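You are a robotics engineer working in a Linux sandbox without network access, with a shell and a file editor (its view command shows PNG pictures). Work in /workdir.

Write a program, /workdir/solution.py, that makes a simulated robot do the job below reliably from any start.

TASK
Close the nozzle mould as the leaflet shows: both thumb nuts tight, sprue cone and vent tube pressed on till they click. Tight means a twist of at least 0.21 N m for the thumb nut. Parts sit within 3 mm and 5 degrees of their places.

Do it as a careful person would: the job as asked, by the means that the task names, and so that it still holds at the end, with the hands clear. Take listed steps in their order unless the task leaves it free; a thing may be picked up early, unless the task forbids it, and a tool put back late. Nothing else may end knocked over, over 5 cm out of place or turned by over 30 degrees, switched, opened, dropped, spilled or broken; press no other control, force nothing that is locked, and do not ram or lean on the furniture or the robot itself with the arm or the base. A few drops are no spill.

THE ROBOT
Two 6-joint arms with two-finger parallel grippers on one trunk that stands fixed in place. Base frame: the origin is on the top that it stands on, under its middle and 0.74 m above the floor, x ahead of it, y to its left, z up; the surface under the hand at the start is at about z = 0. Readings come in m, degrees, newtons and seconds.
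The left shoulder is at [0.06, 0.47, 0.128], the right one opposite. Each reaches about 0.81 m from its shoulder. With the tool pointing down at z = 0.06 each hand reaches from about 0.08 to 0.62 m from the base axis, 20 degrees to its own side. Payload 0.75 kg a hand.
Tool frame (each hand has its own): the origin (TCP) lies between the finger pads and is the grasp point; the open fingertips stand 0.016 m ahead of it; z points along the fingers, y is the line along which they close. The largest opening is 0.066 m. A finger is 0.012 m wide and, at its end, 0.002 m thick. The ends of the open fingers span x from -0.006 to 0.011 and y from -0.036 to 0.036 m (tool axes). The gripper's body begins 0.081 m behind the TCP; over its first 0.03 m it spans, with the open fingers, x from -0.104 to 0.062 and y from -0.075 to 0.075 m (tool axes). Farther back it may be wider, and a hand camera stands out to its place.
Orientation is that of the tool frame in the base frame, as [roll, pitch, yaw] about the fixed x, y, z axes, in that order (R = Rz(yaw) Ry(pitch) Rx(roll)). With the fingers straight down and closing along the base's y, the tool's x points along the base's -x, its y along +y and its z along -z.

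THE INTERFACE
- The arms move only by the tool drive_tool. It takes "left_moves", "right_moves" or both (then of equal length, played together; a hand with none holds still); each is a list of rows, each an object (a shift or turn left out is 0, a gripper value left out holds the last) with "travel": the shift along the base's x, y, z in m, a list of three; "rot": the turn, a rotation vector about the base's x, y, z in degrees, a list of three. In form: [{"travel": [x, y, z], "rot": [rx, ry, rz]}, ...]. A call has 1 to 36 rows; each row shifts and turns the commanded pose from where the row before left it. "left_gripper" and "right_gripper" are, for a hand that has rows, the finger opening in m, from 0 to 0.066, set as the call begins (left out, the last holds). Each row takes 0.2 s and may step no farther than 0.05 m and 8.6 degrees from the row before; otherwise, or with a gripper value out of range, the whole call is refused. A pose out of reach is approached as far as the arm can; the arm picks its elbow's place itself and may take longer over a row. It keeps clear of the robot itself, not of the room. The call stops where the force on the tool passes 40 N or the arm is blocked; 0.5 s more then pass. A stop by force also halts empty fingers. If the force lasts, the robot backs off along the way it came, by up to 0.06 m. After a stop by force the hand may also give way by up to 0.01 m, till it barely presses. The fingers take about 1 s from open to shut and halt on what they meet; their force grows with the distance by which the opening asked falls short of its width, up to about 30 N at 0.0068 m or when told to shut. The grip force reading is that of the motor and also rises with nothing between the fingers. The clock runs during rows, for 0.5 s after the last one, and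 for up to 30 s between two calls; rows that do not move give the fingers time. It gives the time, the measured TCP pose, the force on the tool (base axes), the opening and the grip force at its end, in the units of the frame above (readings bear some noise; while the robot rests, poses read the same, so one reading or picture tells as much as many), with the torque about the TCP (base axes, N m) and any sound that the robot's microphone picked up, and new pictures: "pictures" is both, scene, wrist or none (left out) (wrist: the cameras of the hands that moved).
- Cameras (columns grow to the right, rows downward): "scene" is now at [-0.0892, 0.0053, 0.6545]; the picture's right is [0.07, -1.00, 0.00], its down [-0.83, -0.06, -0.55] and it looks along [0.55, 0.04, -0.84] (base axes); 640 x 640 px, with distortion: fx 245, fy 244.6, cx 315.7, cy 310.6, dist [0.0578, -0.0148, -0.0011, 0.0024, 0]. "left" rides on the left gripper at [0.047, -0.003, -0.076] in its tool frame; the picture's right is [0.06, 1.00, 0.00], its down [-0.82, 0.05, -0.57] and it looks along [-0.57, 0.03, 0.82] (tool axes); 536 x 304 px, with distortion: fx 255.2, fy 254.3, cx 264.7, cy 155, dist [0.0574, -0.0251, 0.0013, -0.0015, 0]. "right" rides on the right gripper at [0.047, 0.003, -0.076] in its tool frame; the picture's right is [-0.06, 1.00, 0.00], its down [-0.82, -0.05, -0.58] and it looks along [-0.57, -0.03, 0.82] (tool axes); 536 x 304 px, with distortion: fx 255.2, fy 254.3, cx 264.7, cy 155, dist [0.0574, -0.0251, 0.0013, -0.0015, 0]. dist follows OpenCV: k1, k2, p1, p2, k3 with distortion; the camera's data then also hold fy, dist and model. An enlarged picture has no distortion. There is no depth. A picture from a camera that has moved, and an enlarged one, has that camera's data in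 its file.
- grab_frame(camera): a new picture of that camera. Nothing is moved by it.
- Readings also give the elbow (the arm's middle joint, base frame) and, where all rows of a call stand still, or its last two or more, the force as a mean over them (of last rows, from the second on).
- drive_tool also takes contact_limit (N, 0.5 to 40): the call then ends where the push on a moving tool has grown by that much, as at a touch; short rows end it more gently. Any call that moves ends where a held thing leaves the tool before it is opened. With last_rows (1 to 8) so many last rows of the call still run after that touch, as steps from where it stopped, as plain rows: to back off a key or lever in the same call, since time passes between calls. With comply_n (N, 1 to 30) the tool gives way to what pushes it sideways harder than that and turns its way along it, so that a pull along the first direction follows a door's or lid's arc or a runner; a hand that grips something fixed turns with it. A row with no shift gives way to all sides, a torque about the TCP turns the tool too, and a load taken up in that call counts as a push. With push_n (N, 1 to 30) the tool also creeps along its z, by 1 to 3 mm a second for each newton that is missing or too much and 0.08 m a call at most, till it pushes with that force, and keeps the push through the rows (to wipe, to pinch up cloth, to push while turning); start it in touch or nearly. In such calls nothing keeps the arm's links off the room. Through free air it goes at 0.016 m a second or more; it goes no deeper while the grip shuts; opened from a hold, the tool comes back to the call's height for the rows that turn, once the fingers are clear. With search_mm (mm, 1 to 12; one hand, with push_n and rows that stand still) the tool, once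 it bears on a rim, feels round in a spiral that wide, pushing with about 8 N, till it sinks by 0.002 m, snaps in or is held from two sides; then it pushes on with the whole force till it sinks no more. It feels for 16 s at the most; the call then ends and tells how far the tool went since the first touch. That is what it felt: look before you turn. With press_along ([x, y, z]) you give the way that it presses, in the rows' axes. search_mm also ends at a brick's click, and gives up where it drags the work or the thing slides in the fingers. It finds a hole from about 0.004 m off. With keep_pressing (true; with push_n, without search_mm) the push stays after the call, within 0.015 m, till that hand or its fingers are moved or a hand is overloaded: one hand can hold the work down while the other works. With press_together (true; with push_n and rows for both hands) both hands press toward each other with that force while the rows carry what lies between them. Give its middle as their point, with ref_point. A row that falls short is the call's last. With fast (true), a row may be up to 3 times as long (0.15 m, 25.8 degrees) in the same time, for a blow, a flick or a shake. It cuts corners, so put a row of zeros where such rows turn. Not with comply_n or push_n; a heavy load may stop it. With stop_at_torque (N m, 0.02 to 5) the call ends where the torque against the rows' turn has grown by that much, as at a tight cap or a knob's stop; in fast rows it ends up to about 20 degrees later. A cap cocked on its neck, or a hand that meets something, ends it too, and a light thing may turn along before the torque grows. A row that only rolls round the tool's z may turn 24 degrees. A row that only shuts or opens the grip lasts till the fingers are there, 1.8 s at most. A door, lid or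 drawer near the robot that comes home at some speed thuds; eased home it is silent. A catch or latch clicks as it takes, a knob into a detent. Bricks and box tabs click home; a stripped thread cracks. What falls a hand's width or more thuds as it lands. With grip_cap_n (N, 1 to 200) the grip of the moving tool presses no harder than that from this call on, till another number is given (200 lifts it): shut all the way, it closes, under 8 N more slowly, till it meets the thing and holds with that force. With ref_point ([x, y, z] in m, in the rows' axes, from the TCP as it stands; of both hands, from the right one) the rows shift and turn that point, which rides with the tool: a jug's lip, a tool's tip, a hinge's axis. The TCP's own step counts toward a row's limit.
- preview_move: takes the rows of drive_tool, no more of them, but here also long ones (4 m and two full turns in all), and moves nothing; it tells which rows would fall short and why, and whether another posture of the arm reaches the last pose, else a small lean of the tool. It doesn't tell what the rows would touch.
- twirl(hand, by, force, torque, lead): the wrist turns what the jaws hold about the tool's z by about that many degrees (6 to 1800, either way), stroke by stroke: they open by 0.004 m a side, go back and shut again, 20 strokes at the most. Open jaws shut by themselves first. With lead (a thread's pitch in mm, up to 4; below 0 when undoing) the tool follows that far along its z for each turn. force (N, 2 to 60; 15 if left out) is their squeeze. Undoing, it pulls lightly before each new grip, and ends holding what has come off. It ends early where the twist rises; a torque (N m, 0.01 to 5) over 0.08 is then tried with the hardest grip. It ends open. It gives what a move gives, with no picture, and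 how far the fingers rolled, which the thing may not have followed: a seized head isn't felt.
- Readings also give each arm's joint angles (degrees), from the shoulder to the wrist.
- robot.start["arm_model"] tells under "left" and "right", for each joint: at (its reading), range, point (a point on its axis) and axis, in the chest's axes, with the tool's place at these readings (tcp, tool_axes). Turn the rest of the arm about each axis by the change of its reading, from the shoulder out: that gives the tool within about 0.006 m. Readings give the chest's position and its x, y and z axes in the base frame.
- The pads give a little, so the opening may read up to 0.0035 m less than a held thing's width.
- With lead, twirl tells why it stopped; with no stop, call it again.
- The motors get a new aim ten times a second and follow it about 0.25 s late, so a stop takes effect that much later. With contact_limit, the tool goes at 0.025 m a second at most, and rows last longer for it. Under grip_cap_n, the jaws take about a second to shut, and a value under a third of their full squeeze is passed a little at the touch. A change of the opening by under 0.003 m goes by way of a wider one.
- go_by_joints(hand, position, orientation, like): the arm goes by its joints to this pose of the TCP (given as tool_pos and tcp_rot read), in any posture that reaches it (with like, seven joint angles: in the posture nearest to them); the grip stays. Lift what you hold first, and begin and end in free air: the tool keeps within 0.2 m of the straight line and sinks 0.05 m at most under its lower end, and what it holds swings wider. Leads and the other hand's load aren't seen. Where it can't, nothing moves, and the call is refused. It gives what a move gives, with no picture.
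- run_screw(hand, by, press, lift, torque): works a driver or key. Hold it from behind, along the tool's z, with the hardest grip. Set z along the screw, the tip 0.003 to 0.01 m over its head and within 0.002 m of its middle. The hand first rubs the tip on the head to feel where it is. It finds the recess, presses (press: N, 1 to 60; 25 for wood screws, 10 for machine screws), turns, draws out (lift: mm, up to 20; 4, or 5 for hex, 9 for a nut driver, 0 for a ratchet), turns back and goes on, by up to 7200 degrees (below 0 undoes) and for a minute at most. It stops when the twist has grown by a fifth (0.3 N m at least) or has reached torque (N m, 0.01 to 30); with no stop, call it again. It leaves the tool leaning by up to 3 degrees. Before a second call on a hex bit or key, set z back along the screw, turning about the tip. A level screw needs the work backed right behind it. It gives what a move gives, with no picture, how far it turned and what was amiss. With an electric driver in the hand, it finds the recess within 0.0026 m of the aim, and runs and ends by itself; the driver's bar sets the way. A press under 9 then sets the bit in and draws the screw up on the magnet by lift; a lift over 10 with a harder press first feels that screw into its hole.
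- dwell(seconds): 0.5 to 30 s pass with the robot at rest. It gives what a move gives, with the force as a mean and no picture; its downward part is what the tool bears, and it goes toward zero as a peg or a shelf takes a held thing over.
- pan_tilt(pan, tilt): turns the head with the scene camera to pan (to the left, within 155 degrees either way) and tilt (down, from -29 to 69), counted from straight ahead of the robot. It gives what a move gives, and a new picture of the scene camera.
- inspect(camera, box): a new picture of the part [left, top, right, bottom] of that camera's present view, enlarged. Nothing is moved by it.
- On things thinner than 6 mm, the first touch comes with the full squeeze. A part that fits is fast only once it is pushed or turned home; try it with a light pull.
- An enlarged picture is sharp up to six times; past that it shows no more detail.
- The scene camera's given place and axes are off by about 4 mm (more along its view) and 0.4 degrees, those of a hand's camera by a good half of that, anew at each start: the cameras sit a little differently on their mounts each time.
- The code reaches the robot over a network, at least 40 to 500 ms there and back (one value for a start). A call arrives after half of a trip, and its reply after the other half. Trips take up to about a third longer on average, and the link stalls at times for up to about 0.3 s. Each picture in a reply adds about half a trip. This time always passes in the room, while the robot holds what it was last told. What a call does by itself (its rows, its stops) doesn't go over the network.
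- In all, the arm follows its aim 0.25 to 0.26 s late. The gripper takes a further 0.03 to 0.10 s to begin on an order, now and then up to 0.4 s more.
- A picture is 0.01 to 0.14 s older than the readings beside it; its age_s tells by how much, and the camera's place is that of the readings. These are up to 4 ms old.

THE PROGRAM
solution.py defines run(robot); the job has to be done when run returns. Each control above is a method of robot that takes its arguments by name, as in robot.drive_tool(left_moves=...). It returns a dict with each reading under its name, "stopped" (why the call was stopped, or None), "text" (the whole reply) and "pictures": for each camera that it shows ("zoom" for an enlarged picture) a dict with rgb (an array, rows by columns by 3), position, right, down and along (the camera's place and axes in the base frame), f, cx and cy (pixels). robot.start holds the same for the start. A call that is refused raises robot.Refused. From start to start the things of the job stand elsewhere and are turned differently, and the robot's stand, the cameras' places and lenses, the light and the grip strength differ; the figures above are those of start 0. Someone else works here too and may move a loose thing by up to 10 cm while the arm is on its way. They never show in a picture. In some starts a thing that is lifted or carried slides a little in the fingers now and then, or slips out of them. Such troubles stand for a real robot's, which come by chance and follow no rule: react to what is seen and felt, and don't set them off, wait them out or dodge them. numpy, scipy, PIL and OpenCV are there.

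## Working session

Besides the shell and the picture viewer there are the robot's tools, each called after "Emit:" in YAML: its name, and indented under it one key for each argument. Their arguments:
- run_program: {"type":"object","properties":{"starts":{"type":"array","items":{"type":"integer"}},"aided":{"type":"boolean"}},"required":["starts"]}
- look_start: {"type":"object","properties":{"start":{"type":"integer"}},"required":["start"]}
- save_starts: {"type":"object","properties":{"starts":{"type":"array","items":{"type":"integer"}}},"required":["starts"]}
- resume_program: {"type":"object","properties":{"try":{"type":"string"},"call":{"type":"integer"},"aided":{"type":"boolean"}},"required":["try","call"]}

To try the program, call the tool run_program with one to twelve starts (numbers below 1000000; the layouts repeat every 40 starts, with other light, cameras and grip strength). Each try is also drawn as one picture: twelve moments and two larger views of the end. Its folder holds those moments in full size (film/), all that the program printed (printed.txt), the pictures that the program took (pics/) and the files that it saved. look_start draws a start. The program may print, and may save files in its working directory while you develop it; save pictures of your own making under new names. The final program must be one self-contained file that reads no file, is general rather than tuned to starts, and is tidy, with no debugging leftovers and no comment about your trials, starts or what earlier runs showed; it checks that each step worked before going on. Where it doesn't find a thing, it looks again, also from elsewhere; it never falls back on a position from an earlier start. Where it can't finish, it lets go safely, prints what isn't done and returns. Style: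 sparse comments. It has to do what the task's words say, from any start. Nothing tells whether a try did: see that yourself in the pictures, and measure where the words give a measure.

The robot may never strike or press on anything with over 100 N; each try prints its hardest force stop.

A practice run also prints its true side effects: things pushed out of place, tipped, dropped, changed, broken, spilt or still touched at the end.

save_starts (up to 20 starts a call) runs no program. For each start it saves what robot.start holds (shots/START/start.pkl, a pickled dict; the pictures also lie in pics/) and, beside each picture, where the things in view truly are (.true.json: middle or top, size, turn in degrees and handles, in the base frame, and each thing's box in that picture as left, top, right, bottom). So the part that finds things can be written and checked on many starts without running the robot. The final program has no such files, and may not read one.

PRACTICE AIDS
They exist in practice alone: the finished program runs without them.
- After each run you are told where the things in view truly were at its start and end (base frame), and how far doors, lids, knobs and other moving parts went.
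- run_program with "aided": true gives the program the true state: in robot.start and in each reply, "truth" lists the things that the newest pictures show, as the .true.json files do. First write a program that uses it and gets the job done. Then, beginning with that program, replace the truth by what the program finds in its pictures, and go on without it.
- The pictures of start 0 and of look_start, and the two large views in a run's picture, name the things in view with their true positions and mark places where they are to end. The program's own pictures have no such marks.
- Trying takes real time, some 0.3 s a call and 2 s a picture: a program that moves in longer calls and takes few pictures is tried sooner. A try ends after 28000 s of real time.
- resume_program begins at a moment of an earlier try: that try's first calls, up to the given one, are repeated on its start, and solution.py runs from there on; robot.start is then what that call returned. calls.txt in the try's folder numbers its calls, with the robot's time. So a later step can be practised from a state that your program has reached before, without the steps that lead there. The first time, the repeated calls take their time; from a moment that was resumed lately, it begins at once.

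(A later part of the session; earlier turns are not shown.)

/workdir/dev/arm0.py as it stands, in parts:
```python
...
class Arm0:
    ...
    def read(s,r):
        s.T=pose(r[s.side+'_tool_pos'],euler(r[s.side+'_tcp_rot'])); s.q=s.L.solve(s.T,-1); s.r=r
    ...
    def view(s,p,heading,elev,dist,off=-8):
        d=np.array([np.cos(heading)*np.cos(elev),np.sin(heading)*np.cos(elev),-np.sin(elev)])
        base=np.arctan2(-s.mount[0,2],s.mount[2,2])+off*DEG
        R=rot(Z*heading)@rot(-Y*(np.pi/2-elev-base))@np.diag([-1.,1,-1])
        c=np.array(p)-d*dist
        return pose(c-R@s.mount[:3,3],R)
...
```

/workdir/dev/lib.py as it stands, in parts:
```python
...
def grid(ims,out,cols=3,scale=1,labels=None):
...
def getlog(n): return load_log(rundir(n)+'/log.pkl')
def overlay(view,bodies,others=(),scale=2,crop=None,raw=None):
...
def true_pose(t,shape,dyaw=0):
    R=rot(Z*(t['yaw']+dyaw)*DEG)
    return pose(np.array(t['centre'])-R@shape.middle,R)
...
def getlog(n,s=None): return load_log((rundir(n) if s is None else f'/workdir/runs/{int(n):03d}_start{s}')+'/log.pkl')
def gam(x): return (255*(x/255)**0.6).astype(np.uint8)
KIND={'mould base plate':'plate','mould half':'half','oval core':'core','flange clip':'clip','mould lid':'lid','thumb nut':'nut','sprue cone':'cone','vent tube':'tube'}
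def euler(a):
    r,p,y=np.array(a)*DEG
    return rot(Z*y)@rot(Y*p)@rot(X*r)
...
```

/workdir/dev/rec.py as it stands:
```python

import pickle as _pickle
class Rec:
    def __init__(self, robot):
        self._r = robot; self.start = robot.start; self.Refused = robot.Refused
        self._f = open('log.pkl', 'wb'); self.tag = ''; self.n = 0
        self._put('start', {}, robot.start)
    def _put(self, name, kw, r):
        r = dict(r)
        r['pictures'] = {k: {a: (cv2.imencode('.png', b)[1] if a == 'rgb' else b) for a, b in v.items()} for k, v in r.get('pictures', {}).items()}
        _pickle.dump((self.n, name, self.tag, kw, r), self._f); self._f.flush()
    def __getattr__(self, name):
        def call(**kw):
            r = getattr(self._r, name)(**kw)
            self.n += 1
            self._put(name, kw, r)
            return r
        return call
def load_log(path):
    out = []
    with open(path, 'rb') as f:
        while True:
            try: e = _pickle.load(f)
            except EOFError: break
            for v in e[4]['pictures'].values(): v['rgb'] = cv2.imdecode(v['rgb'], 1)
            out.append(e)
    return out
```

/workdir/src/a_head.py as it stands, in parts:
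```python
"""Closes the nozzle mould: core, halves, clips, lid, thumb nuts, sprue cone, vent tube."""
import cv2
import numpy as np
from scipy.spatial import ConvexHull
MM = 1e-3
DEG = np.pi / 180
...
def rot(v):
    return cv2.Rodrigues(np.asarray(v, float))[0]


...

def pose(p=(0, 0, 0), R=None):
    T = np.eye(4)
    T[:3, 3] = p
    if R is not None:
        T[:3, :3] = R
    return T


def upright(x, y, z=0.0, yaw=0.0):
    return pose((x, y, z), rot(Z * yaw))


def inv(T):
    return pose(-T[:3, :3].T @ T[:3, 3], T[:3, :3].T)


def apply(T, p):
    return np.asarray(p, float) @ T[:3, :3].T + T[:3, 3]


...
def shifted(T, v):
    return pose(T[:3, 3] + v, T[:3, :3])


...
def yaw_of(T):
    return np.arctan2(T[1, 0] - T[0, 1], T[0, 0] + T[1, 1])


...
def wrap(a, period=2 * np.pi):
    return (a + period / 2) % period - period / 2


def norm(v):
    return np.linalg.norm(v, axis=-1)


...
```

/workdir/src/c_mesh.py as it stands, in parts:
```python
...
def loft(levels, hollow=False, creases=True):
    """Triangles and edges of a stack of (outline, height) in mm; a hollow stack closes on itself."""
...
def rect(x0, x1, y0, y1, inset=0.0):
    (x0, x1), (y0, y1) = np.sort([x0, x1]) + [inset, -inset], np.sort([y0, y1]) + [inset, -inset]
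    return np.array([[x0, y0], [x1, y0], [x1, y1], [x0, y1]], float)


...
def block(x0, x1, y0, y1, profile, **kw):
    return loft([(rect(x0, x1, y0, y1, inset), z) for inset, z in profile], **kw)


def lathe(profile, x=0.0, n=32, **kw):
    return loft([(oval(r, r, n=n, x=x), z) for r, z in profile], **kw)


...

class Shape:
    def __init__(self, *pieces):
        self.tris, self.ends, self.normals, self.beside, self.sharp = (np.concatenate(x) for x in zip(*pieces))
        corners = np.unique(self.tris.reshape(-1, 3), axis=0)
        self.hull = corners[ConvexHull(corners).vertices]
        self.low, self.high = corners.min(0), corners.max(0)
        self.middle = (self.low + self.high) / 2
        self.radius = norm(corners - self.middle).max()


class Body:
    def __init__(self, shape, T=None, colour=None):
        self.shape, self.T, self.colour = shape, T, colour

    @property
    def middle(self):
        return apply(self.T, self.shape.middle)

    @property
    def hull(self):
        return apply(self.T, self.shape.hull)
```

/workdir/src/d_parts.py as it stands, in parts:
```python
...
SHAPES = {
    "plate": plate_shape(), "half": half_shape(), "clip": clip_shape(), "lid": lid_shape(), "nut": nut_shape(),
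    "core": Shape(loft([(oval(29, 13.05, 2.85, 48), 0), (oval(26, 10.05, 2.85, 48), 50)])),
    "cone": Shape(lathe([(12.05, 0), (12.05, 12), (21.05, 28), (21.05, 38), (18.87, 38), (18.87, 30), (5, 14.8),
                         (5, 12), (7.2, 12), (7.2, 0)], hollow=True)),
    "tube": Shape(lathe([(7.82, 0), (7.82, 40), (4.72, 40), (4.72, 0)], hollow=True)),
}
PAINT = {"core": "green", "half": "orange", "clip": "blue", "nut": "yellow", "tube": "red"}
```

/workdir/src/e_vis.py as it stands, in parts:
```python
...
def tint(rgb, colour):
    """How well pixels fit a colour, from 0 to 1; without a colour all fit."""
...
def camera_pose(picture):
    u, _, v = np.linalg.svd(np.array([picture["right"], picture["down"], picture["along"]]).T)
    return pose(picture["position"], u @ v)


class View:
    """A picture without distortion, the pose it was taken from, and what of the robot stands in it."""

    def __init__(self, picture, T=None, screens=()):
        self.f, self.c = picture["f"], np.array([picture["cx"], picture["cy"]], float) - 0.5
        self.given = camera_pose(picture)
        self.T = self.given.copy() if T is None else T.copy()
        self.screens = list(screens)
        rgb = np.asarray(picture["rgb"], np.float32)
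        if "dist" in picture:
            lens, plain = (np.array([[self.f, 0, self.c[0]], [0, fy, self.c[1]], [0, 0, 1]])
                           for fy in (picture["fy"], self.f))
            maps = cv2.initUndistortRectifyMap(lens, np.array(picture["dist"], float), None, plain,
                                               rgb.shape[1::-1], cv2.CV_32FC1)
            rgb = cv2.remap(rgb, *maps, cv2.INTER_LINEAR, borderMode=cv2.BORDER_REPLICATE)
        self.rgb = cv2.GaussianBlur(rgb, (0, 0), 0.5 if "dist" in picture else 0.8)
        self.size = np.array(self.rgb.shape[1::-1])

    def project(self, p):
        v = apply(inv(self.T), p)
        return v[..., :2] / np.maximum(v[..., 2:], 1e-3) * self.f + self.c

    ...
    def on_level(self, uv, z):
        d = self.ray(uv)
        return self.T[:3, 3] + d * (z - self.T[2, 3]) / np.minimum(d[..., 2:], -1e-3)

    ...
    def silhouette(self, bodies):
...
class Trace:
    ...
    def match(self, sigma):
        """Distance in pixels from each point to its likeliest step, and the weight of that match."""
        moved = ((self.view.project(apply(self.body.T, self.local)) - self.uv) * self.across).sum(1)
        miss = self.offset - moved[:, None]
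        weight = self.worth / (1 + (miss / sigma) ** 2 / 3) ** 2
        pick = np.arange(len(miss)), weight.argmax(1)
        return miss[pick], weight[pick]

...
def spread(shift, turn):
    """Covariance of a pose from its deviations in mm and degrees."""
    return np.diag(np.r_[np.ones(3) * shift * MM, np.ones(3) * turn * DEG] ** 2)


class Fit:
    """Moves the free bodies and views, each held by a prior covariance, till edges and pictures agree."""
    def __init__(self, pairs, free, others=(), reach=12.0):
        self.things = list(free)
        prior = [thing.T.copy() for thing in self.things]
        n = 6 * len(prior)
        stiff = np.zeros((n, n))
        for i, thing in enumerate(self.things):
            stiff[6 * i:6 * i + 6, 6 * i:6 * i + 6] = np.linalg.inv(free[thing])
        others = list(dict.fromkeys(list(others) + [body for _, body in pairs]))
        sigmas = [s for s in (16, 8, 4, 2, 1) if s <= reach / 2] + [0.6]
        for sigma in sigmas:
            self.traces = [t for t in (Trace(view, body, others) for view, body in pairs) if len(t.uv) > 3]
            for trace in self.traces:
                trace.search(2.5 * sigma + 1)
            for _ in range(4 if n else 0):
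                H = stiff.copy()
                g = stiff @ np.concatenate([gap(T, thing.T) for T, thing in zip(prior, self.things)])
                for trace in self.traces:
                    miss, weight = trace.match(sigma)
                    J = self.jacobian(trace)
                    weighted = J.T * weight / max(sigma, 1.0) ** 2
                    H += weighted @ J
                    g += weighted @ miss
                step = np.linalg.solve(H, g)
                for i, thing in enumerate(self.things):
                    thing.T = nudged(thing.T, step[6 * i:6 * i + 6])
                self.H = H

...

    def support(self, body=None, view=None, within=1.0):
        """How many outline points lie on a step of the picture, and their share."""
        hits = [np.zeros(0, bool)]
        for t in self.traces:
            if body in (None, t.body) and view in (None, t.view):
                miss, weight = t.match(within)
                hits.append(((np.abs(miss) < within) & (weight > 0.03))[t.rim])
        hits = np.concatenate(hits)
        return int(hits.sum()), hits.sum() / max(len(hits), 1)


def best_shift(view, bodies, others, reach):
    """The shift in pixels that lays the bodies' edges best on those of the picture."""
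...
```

View /tmp/m.png

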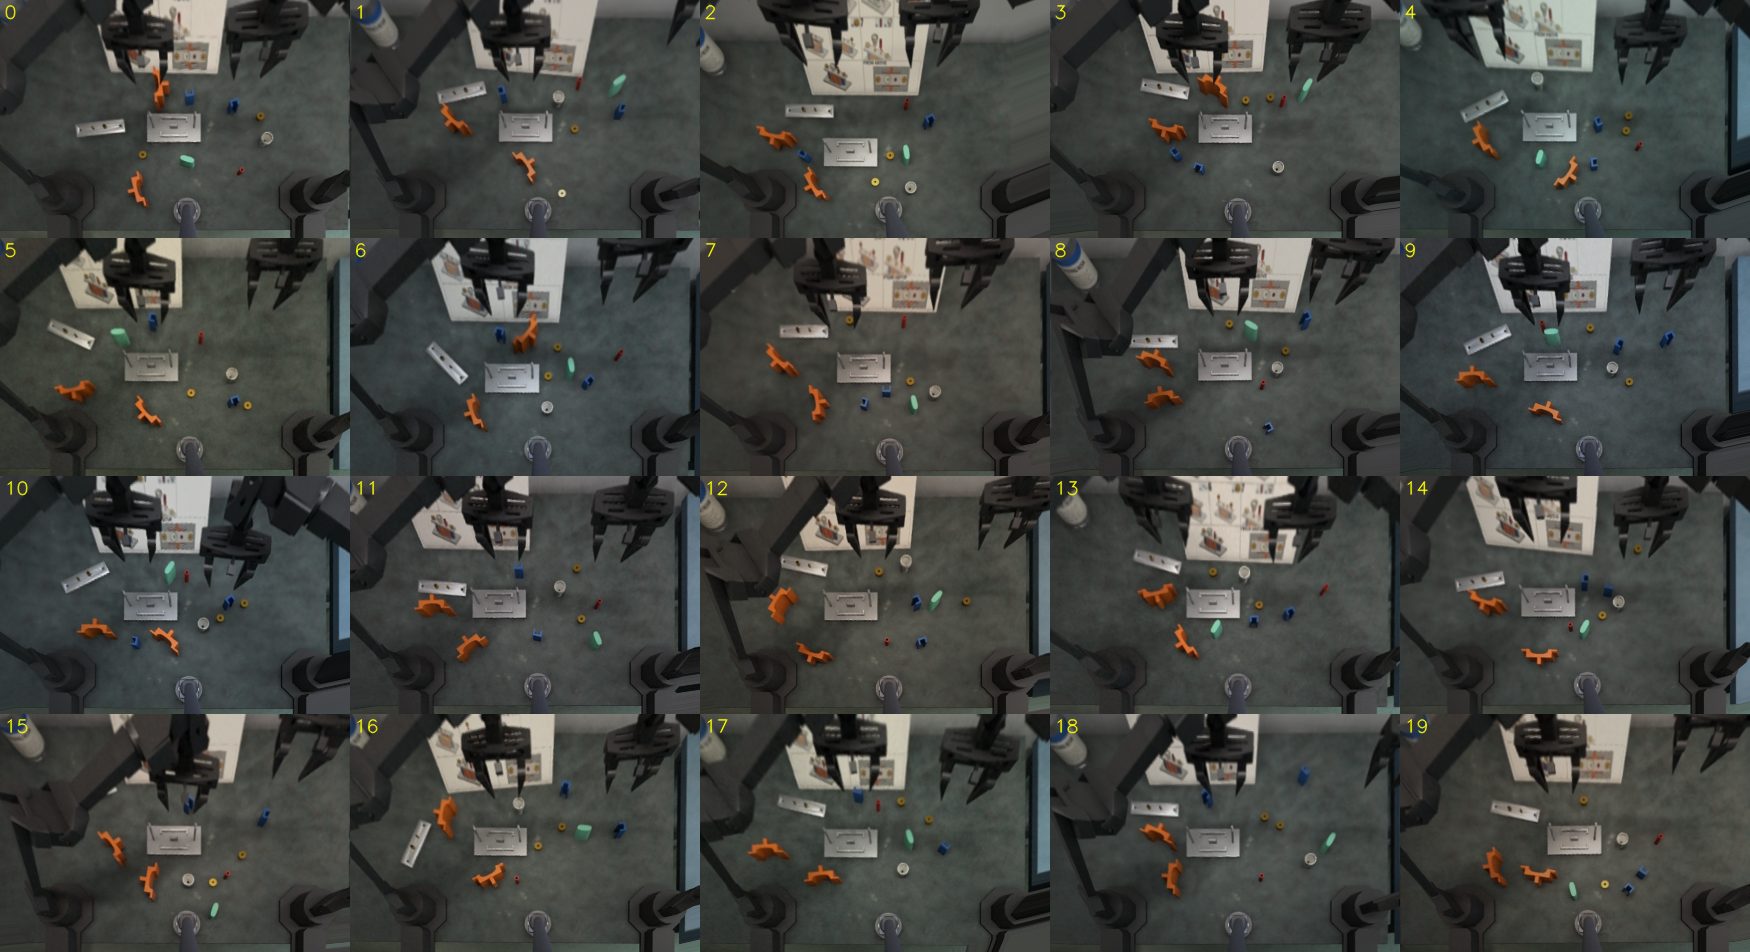

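```bash
cd /workdir && python3 - <<'E'
import re
s=open('src/c_mesh.py').read()
i=s.index('class Shape:')
s=s[:i]+'''class Shape:
    def __init__(self, *pieces):
        self.tris, self.ends, self.normals, self.beside, self.sharp = (np.concatenate(x) for x in zip(*pieces))
        self.boxes = np.array([[p[0].min((0, 1)), p[0].max((0, 1))] for p in pieces if len(p[0])])
        corners = np.unique(self.tris.reshape(-1, 3), axis=0)
        self.hull = corners[ConvexHull(corners).vertices]
        self.low, self.high = corners.min(0), corners.max(0)
        self.middle = (self.low + self.high) / 2
        self.radius = norm(corners - self.middle).max()

    @cached_property
    def dots(self):
        """Points spread over the surface."""
        mix = np.array([[i, j, 16 - i - j] for i in range(17) for j in range(17 - i)]) / 16
        points = (mix @ self.tris).reshape(-1, 3)
        first = np.unique((points / max(self.radius / 6, 5 * MM)).round(), axis=0, return_index=True)[1]
        return np.vstack([self.hull, points[first]])


class Body:
    def __init__(self, shape, T=None, colour=None):
        self.shape, self.T, self.colour = shape, T, colour

    def at(self, T):
        return Body(self.shape, T, self.colour)

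    @property
    def middle(self):
        return apply(self.T, self.shape.middle)

    @property
    def hull(self):
        return apply(self.T, self.shape.hull)

    def distance(self, points):
        p = apply(inv(self.T), points)[:, None]
        out = np.maximum(self.shape.boxes[:, 0] - p, p - self.shape.boxes[:, 1])
        return (norm(np.maximum(out, 0)) + np.minimum(out.max(2), 0)).min(1)


def clearance(movers, others, most=0.04):
    """The least distance between two groups of bodies, counted up to a limit."""
    for mover in movers:
        middle = mover.middle
        for other in others:
            if (norm(middle - other.middle) < mover.shape.radius + other.shape.radius + most
                    and other.distance([middle])[0] < mover.shape.radius + most):
                most = min(most, other.distance(apply(mover.T, mover.shape.dots)).min())
    return most
'''
open('src/c_mesh.py','w').write(s)
s=open('src/a_head.py').read()
s=s.replace('import cv2\n','from functools import cached_property\n\nimport cv2\n')
s=s.replace('''def pose(p=''','''def euler(degrees):
    roll, pitch, yaw = np.array(degrees) * DEG
    return rot(Z * yaw) @ rot(Y * pitch) @ rot(X * roll)


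def pose(p=''')
open('src/a_head.py','w').write(s)
s=open('src/d_parts.py').read()
s=s.replace('''(4.72, 0)], hollow=True)),
}''','''(4.72, 0)], hollow=True)),
    "leaflet": Shape(loft([(rect(-210, 210, -96, 96), 0), (rect(-210, 210, 42, 46), 265)])),
}''')
s+='''

def finger_shapes(side):
    def piece(*levels):
        return Shape(loft([(rect(x0, x1, side * y0, side * y1), z) for x0, x1, y0, y1, z in levels]))

    return (piece((-18, 17.47, 4.46, 21.5, -29), (-1.77, 8.2, 0, 1.8, 16.7)),
            piece((-26, 18, 9, 30, -81), (-30, 25, 7, 30, -55), (-25, 27, 6.2, 29, -47), (-22, 24, 5.5, 28, -40),
                  (-19.5, 18.8, 4.8, 24, -33), (-17.8, 17.3, 4.5, 21.3, -28.5)))


FINGERS = {side: finger_shapes(side) for side in (1, -1)}
PALM = Shape(*[block(x0, x1, -y, y, [(0, z0), (0, z1)]) for x0, x1, y, z0, z1 in (
    (-38, 28, 75, -114, -81), (28, 66, 12, -96, -71), (-104, -38, 24, -150, -81), (-38, 28, 33, -225, -114))])
LIMB = Shape(block(-30, 30, -35, 35, [(0, -20), (0, 325)]))
MAST = Body(Shape(lathe([(50, 0), (50, 12)], n=12), lathe([(22, 12), (22, 500)], n=12)), np.eye(4))
'''
open('src/d_parts.py','w').write(s)
E
cat > /tmp/a.py <<'E'
exec(open('/workdir/dev/lib.py').read())
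ims=[]
for s in (2,27):
    log=getlog(7,s); th=log[0][4]['truth']
    r=[e for e in log if e[2]==('overview',) and e[4]['pictures']][0][4]
    v=View(r['pictures']['scene'])
    t=[t for t in th+r['truth'] if t['name']=='leaflet'][0]
    ims.append(gam(overlay(v,[Body(SHAPES['leaflet'],true_pose(t,SHAPES['leaflet'])),MAST],scale=1.4)))
grid(ims,'/tmp/m.png',2)
print([len(s.dots) for s in (PALM,LIMB,*FINGERS[1],*SHAPES.values())])
E
python3 /tmp/a.py
```

```text
[257, 114, 155, 294, 212, 182, 268, 164, 182, 352, 444, 172, 216]
```

View /tmp/m.png

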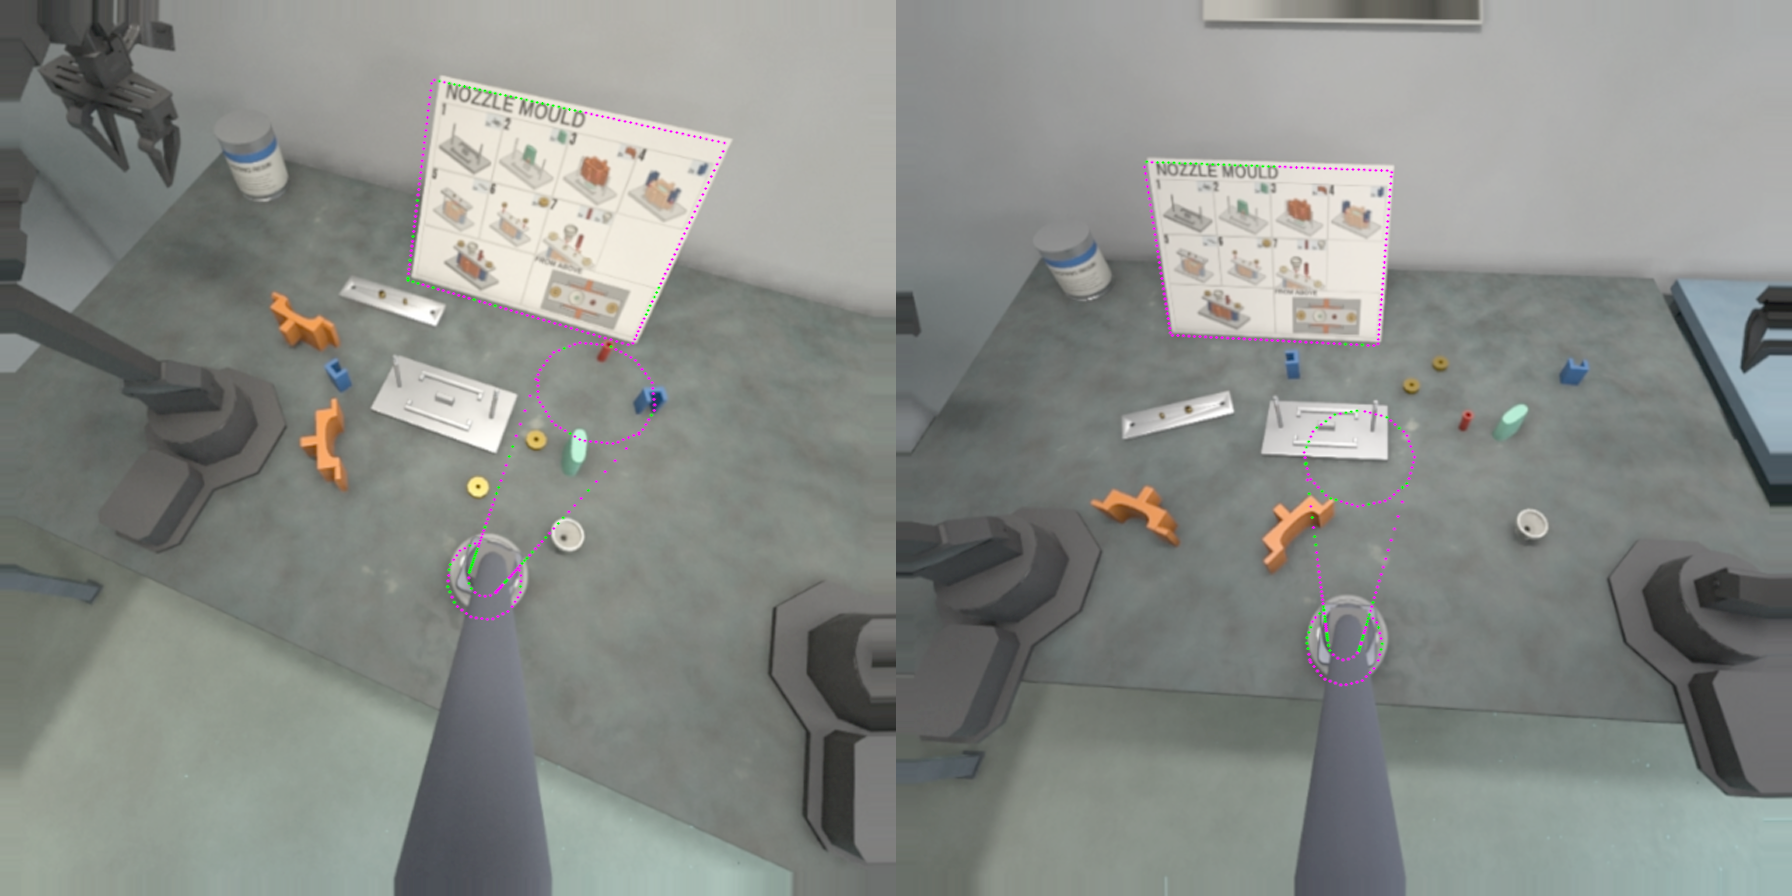

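```bash
cd /workdir && python3 - <<'E'
s=open('src/d_parts.py').read()
i=s.index('MAST =')
s=s[:i]+'''MAST = [Body(Shape(lathe([(50, 0), (50, 12)], n=12), lathe([(36, 12), (36, 45)], n=12)), np.eye(4)),
        Body(Shape(lathe([(22, 0), (22, 500)], n=12)), pose(R=rot(-Y * 10 * DEG)))]
FOOT = Shape(lathe([(110, 0), (110, 10)], n=12), lathe([(75, 10), (75, 150)], n=12))

# the turn after which a part looks the same
PERIOD = {"plate": 180, "core": 180, "nut": 36, "cone": 1, "tube": 1}


class Part(Body):
    def __init__(self, kind):
        super().__init__(SHAPES[kind], None, PAINT.get(kind))
        self.kind, self.period = kind, PERIOD.get(kind, 360) * DEG
        self.seat = None
'''
open('src/d_parts.py','w').write(s)
s=open('src/e_vis.py').read()
s=s.replace('''    def __init__(self, picture, T=None, screens=()):
        self.f, self.c = picture["f"], np.array([picture["cx"], picture["cy"]], float) - 0.5
        self.given = camera_pose(picture)
        self.T = self.given.copy() if T is None else T.copy()
        self.screens = list(screens)
''','''    def __init__(self, picture, T=None, screens=()):
        self.f, self.c = picture["f"], np.array([picture["cx"], picture["cy"]], float) - 0.5
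        self.T = camera_pose(picture) if T is None else T
        self.riders = [body.at(inv(self.T) @ body.T) for body in screens]
''')
s=s.replace('''    def project(self, p):''','''    @property
    def screens(self):
        return [body.at(self.T @ body.T) for body in self.riders]

    def project(self, p):''')
s=s.replace('''    def support(self, body=None, view=None, within=1.0):
        """How many outline points lie on a step of the picture, and their share."""
        hits = [np.zeros(0, bool)]
        for t in self.traces:
            if body in (None, t.body) and view in (None, t.view):
                miss, weight = t.match(within)
                hits.append(((np.abs(miss) < within) & (weight > 0.03))[t.rim])
''','''    def support(self, body=None, creases=False):
        """How many outline points lie on a step of the picture, and their share."""
        hits = [np.zeros(0, bool)]
        for t in self.traces:
            if body in (None, t.body):
                miss, weight = t.match(1.0)
                hit = (np.abs(miss) < 1.0) & (weight > 0.03)
                hits.append(hit if creases else hit[t.rim])
''')
s=s.replace('''        sigmas = [s''','''        self.H = stiff
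        sigmas = [s''')
open('src/e_vis.py','w').write(s)
E
cat > src/f_find.py <<'E'


# ---------------------------------------------------------------- finding things

def on_table(shift, turn):
    return spread([shift, shift, 0.05], [0.02, 0.02, turn])


def within_reach(p):
    return (p[..., 0] > -0.08) & (p[..., 0] < 0.76) & (p[..., 1] > -0.56) & (p[..., 1] < 0.72)


def sightings(view, part, known):
    """Rough poses of a part standing on the table, the likeliest first."""
    ground = view.on_level(np.stack(np.meshgrid(*map(np.arange, view.size)), -1), 0.0)
    free = within_reach(ground) & (view.silhouette(view.screens) == 0)
    rivals = [b for b in known if part.colour is None or b.colour in (None, part.colour)]
    taken = cv2.dilate(view.silhouette(rivals), np.ones((5, 5), np.uint8)) > 0
    if part.colour:
        mask = tint(view.rgb, part.colour)
    else:
        grey = view.rgb.min(2)
        table = np.median(grey[free & ~taken])
        table = np.clip(cv2.medianBlur(grey.astype(np.uint8), 101), 0.8 * table, 1.25 * table)
        mask = np.clip((grey / table - 1.2) / 0.25, 0, 1)
    mask, free = mask * (free & ~taken), (free & ~taken).astype(np.float32)
    solid = cv2.morphologyEx((mask > 0.4).astype(np.uint8), cv2.MORPH_CLOSE, np.ones((3, 3), np.uint8))
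    _, _, stats, centres = cv2.connectedComponentsWithStats(solid)
    found = []
    for k in 1 + np.argsort(-stats[1:, 4])[:12]:
        seed = view.on_level(centres[k], min(part.shape.middle[2], 0.025))
        scale = view.f / ((seed - view.T[:3, 3]) @ view.T[:3, 2])
        if stats[k, 4] > 0.1 * np.prod((part.shape.high - part.shape.low)[:2]) * scale ** 2:
            yaws = np.arange(0, part.period, (5 if part.colour is None else 10) * DEG)
            if part.kind == "leaflet":
                yaws = np.arange(-120, -59, 4) * DEG
            for _ in range(2):
                score, T = max((overlap(view, part, seed, yaw, mask, free, stats[k]) for yaw in yaws), key=lambda s: s[0])
                seed, yaws = apply(T, part.shape.middle), yaw_of(T) + np.arange(-6, 7, 2) * DEG
            found.append((score, T))
    return [T for score, T in sorted(found, key=lambda s: -s[0]) if score > 0.15]


def overlap(view, part, seed, yaw, mask, free, box):
    """Slides the part's silhouette over a patch of the mask; gives the best agreement and its pose."""
    T = upright(seed[0], seed[1], 0, yaw) @ pose(-part.shape.middle * [1, 1, 0])
    shadow = view.silhouette([part.at(T)])
    halo = cv2.dilate(shadow, np.ones((7, 7), np.uint8))
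    x, y, w, h = cv2.boundingRect(halo)
    if not w:
        return 0.0, T
    inside, ring = (m[y:y + h, x:x + w].astype(np.float32) for m in (shadow, halo - shadow))
    corner = np.array([box[0] - w, box[1] - h])
    mask, free = (cv2.warpAffine(m.astype(np.float32), np.c_[np.eye(2), -corner], (int(box[2]) + 2 * w, int(box[3]) + 2 * h))
                  for m in (mask, free))
    hit, seen, spill = (cv2.matchTemplate(a, b, cv2.TM_CCORR) for a, b in ((mask, inside), (free, inside), (mask, ring)))
    score = hit / (0.8 * seen + 0.2 * inside.sum()) - spill / max(ring.sum(), 1)
    _, best, _, place = cv2.minMaxLoc(score)
    p = np.r_[seed[:2], min(part.shape.middle[2], 0.02)]
    return best, shifted(T, view.on_level(view.project(p) + corner + place - [x, y], p[2]) - p)


def settle(view, part, T, others, reach=16):
    """Fits a part that stands near pose T, also turned; gives the share of its edges that are seen and the pose."""
    turns = {"clip": range(0, 360, 30), "lid": (0, 180), "half": (0, 180), "nut": (0, 12, 24), "core": (0, 20, -20)}
    best = 0.0, T
    for turn in turns.get(part.kind, (0,)):
        middle = pose(part.shape.middle)
        body = part.at(T @ middle @ upright(0, 0, 0, turn * DEG) @ inv(middle))
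        uv, level = view.project(body.middle), body.middle[2]
        body.T = shifted(body.T, view.on_level(uv + best_shift(view, [body], others, reach), level) - body.middle)
        share = Fit([(view, body)], {body: on_table(5, 10)}, others, reach).support(creases=True)[1]
        if share > best[0]:
            best = share, body.T
    return best
E
cat > dev/t_find.py <<'E'
exec(open('/workdir/dev/lib.py').read())
np.set_printoptions(precision=1)
ORDER=['leaflet','plate','lid','half','half','core','clip','clip','tube','nut','nut','cone']
K=dict(KIND,leaflet='leaflet')
for s in (2,3,9,21,27,35):
    log=getlog(7,s); t0=time.time()
    r=[e for e in log if e[2]==('overview',) and e[4]['pictures']][0][4]; th=r['truth']
    zooms=[(e[2][1],View(e[4]['pictures']['zoom'])) for e in log if e[2] and e[2][0]=='scene']
    v=View(r['pictures']['scene'],screens=MAST+[Body(FOOT,pose([0.06,y,0])) for y in (0.47,-0.47)]); known=[]; out=[]
    for k in ORDER:
        p=Part(k); S=sightings(v,p,known)
        if not S: out.append(k+' NONE'); continue
        z=v if k=='leaflet' else min(zooms,key=lambda z:norm(z[0]['centre'][:2]-S[0][:2,3]))[1]
        q,p.T=settle(z,p,S[0],known); known.append(p)
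        t=min((t for t in th if K.get(t['name'])==k),key=lambda t:norm(t['centre']-p.middle))
        out.append(f"{k}[{len(S)}] {norm(S[0][:2,3]-p.T[:2,3])/MM:.0f} q{q:.2f} {(p.middle-t['centre'])[:2]/MM} {wrap(yaw_of(p.T)-t['yaw']*DEG,p.period)/DEG:.0f}")
    print(s,round(time.time()-t0,1),'; '.join(out))
E
python3 dev/t_find.py
```

```text
Traceback (most recent call last):
  File "/workdir/dev/t_find.py", line 15, in <module>
    t=min((t for t in th if K.get(t['name'])==k),key=lambda t:norm(t['centre']-p.middle))
ValueError: min() iterable argument is empty
```

```bash
cd /workdir && sed -i "s/th=r\['truth'\]/th=r['truth']+log[0][4]['truth']/" dev/t_find.py && python3 dev/t_find.py
```

```text
2 6.2 leaflet[2] 3 q0.79 [12.4 -6.6] 0; plate[3] 1 q0.78 [ 6.9 -3. ] -0; lid[5] 3 q0.96 [ 7.6 -4.5] -0; half[2] 3 q0.96 [ 8.4 -3.6] -1; half[1] 3 q0.85 [ 7.  -2.7] -1; core[1] 1 q0.98 [ 4.5 -2.4] -1; clip[2] 1 q0.86 [ 7.4 -3.7] -1; clip[1] 1 q0.96 [ 4.2 -4.1] -1; tube[1] 3 q0.99 [ 4.9 -4.7] 0; nut[2] 3 q0.89 [ 4.6 -2.9] -18; nut[1] 2 q0.88 [ 5.1 -1.6] 18; cone[4] 2 q0.91 [ 4.  -1.6] 0
3 4.3 leaflet[2] 4 q0.97 [ 4.9 -0.1] 0; plate[3] 5 q0.83 [-0.1  0.5] -0; lid[3] 5 q0.98 [-0.8  0.2] -0; half[2] 2 q0.81 [-1.7  0.8] -0; half[1] 2 q0.96 [-0.5  0.6] 0; core[1] 1 q0.98 [-2.3  0. ] -0; clip[3] 1 q1.00 [-0.4  0.8] -0; clip[2] 1 q0.96 [-1.2  0.8] 0; tube[1] 2 q1.00 [-1.9 -0.1] -0; nut[2] 1 q0.89 [-2.3  0.8] -18; nut[1] 1 q0.94 [-1.9 -0.1] 17; cone[4] 2 q0.93 [-1.6  0.7] -0
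9 5.1 leaflet[2] 4 q0.92 [ 0.1 -0.8] 1; plate[3] 3 q0.88 [-1.  -2.5] 0; lid[3] 2 q0.83 [-4.9 -5.2] -179; half[2] 0 q0.63 [-4.2 -6.2] -0; half[1] 1 q0.79 [-1.7 -3.8] -0; core[1] 2 q0.95 [-3.5 -2.3] 1; clip[2] 3 q0.97 [ 0.3 -1. ] 1; clip[1] 2 q0.97 [-1.1 -1.4] 1; tube[1] 11 q0.97 [-4. -3.] 0; nut[2] 2 q0.93 [-0.2 -2. ] 18; nut[1] 1 q0.94 [-2.3 -1.5] -18; cone[5] 4 q0.93 [-0.8 -1.1] -0
21 4.5 leaflet[2] 3 q0.72 [1.2 6.2] 1; plate[3] 4 q0.75 [-2.5  5.4] 0; lid[3] 4 q0.95 [-3.2  5.7] 0; half[2] 3 q0.92 [-4.9  5.1] 0; half[1] 1 q0.80 [-4.3  7.7] 0; core[1] 1 q0.98 [-3.   4.5] 0; clip[2] 1 q0.98 [-2.7  5. ] 0; clip[1] 3 q0.84 [-2.9  4.2] -0; tube[1] 2 q1.00 [-3.1  3.9] -0; nut[2] 2 q0.94 [-3.   3.9] 17; nut[1] 1 q0.95 [-2.   2.8] 18; cone[4] 1 q0.91 [-3.5  3.6] 0
27 5.6 leaflet[2] 4 q0.62 [ 9.3 -4.2] 1; plate[3] 5 q0.77 [ 4.9 -4. ] -0; lid[4] 4 q0.84 [ 3.1 -3.3] 0; half[2] 2 q0.80 [ 2.3 -3.6] -0; half[1] 3 q0.86 [ 2.4 -3.4] 0; core[1] 1 q0.98 [ 4.3 -5.8] -0; clip[3] 1 q0.99 [ 4.6 -7.1] -0; clip[2] 1 q0.94 [ 4.4 -3.9] 0; tube[1] 3 q1.00 [ 3.7 -5.2] -0; nut[2] 1 q0.95 [ 4.3 -4.5] -18; nut[1] 1 q0.90 [ 5.3 -5.3] -18; cone[4] 2 q0.92 [ 2.7 -5.1] 0
35 4.7 leaflet[2] 3 q0.64 [10.3 -0.1] 0; plate[3] 4 q0.57 [6.  1.8] -0; lid[3] 2 q0.76 [6.3 5.1] 180; half[2] 1 q0.65 [4.6 4.2] 0; half[1] 3 q0.66 [3.4 3.7] 1; core[1] 2 q0.93 [6.4 2.9] -0; clip[2] 2 q0.84 [6.7 1.1] 0; clip[1] 0 q1.00 [3.2 0.7] 0; tube[1] 2 q0.98 [4.1 1. ] 0; nut[2] 3 q0.91 [6.  3.5] 18; nut[1] 2 q0.94 [4.5 1.6] -18; cone[4] 3 q0.91 [2.5 1.1] -0
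```

```bash
cd /workdir && cat > /tmp/a.py <<'E'
src=open('/workdir/dev/t_find.py').read().replace('(2,3,9,21,27,35)','(9,35)').replace("known.append(p)\n","known.append(p)\n        if k in('lid','plate') or (k=='half' and len(known)==4): c=np.clip(z.project(p.middle).astype(int),230,410); ims.append(overlay(z,[p],known,scale=1.3)[int((c[1]-230)*1.3):int((c[1]+230)*1.3),int((c[0]-230)*1.3):int((c[0]+230)*1.3)])\n")
ims=[]
exec(src.replace("print(s,","(s,"))
grid(ims,'/tmp/m.png',3)
E
python3 /tmp/a.py
```

```text
(no output)
```

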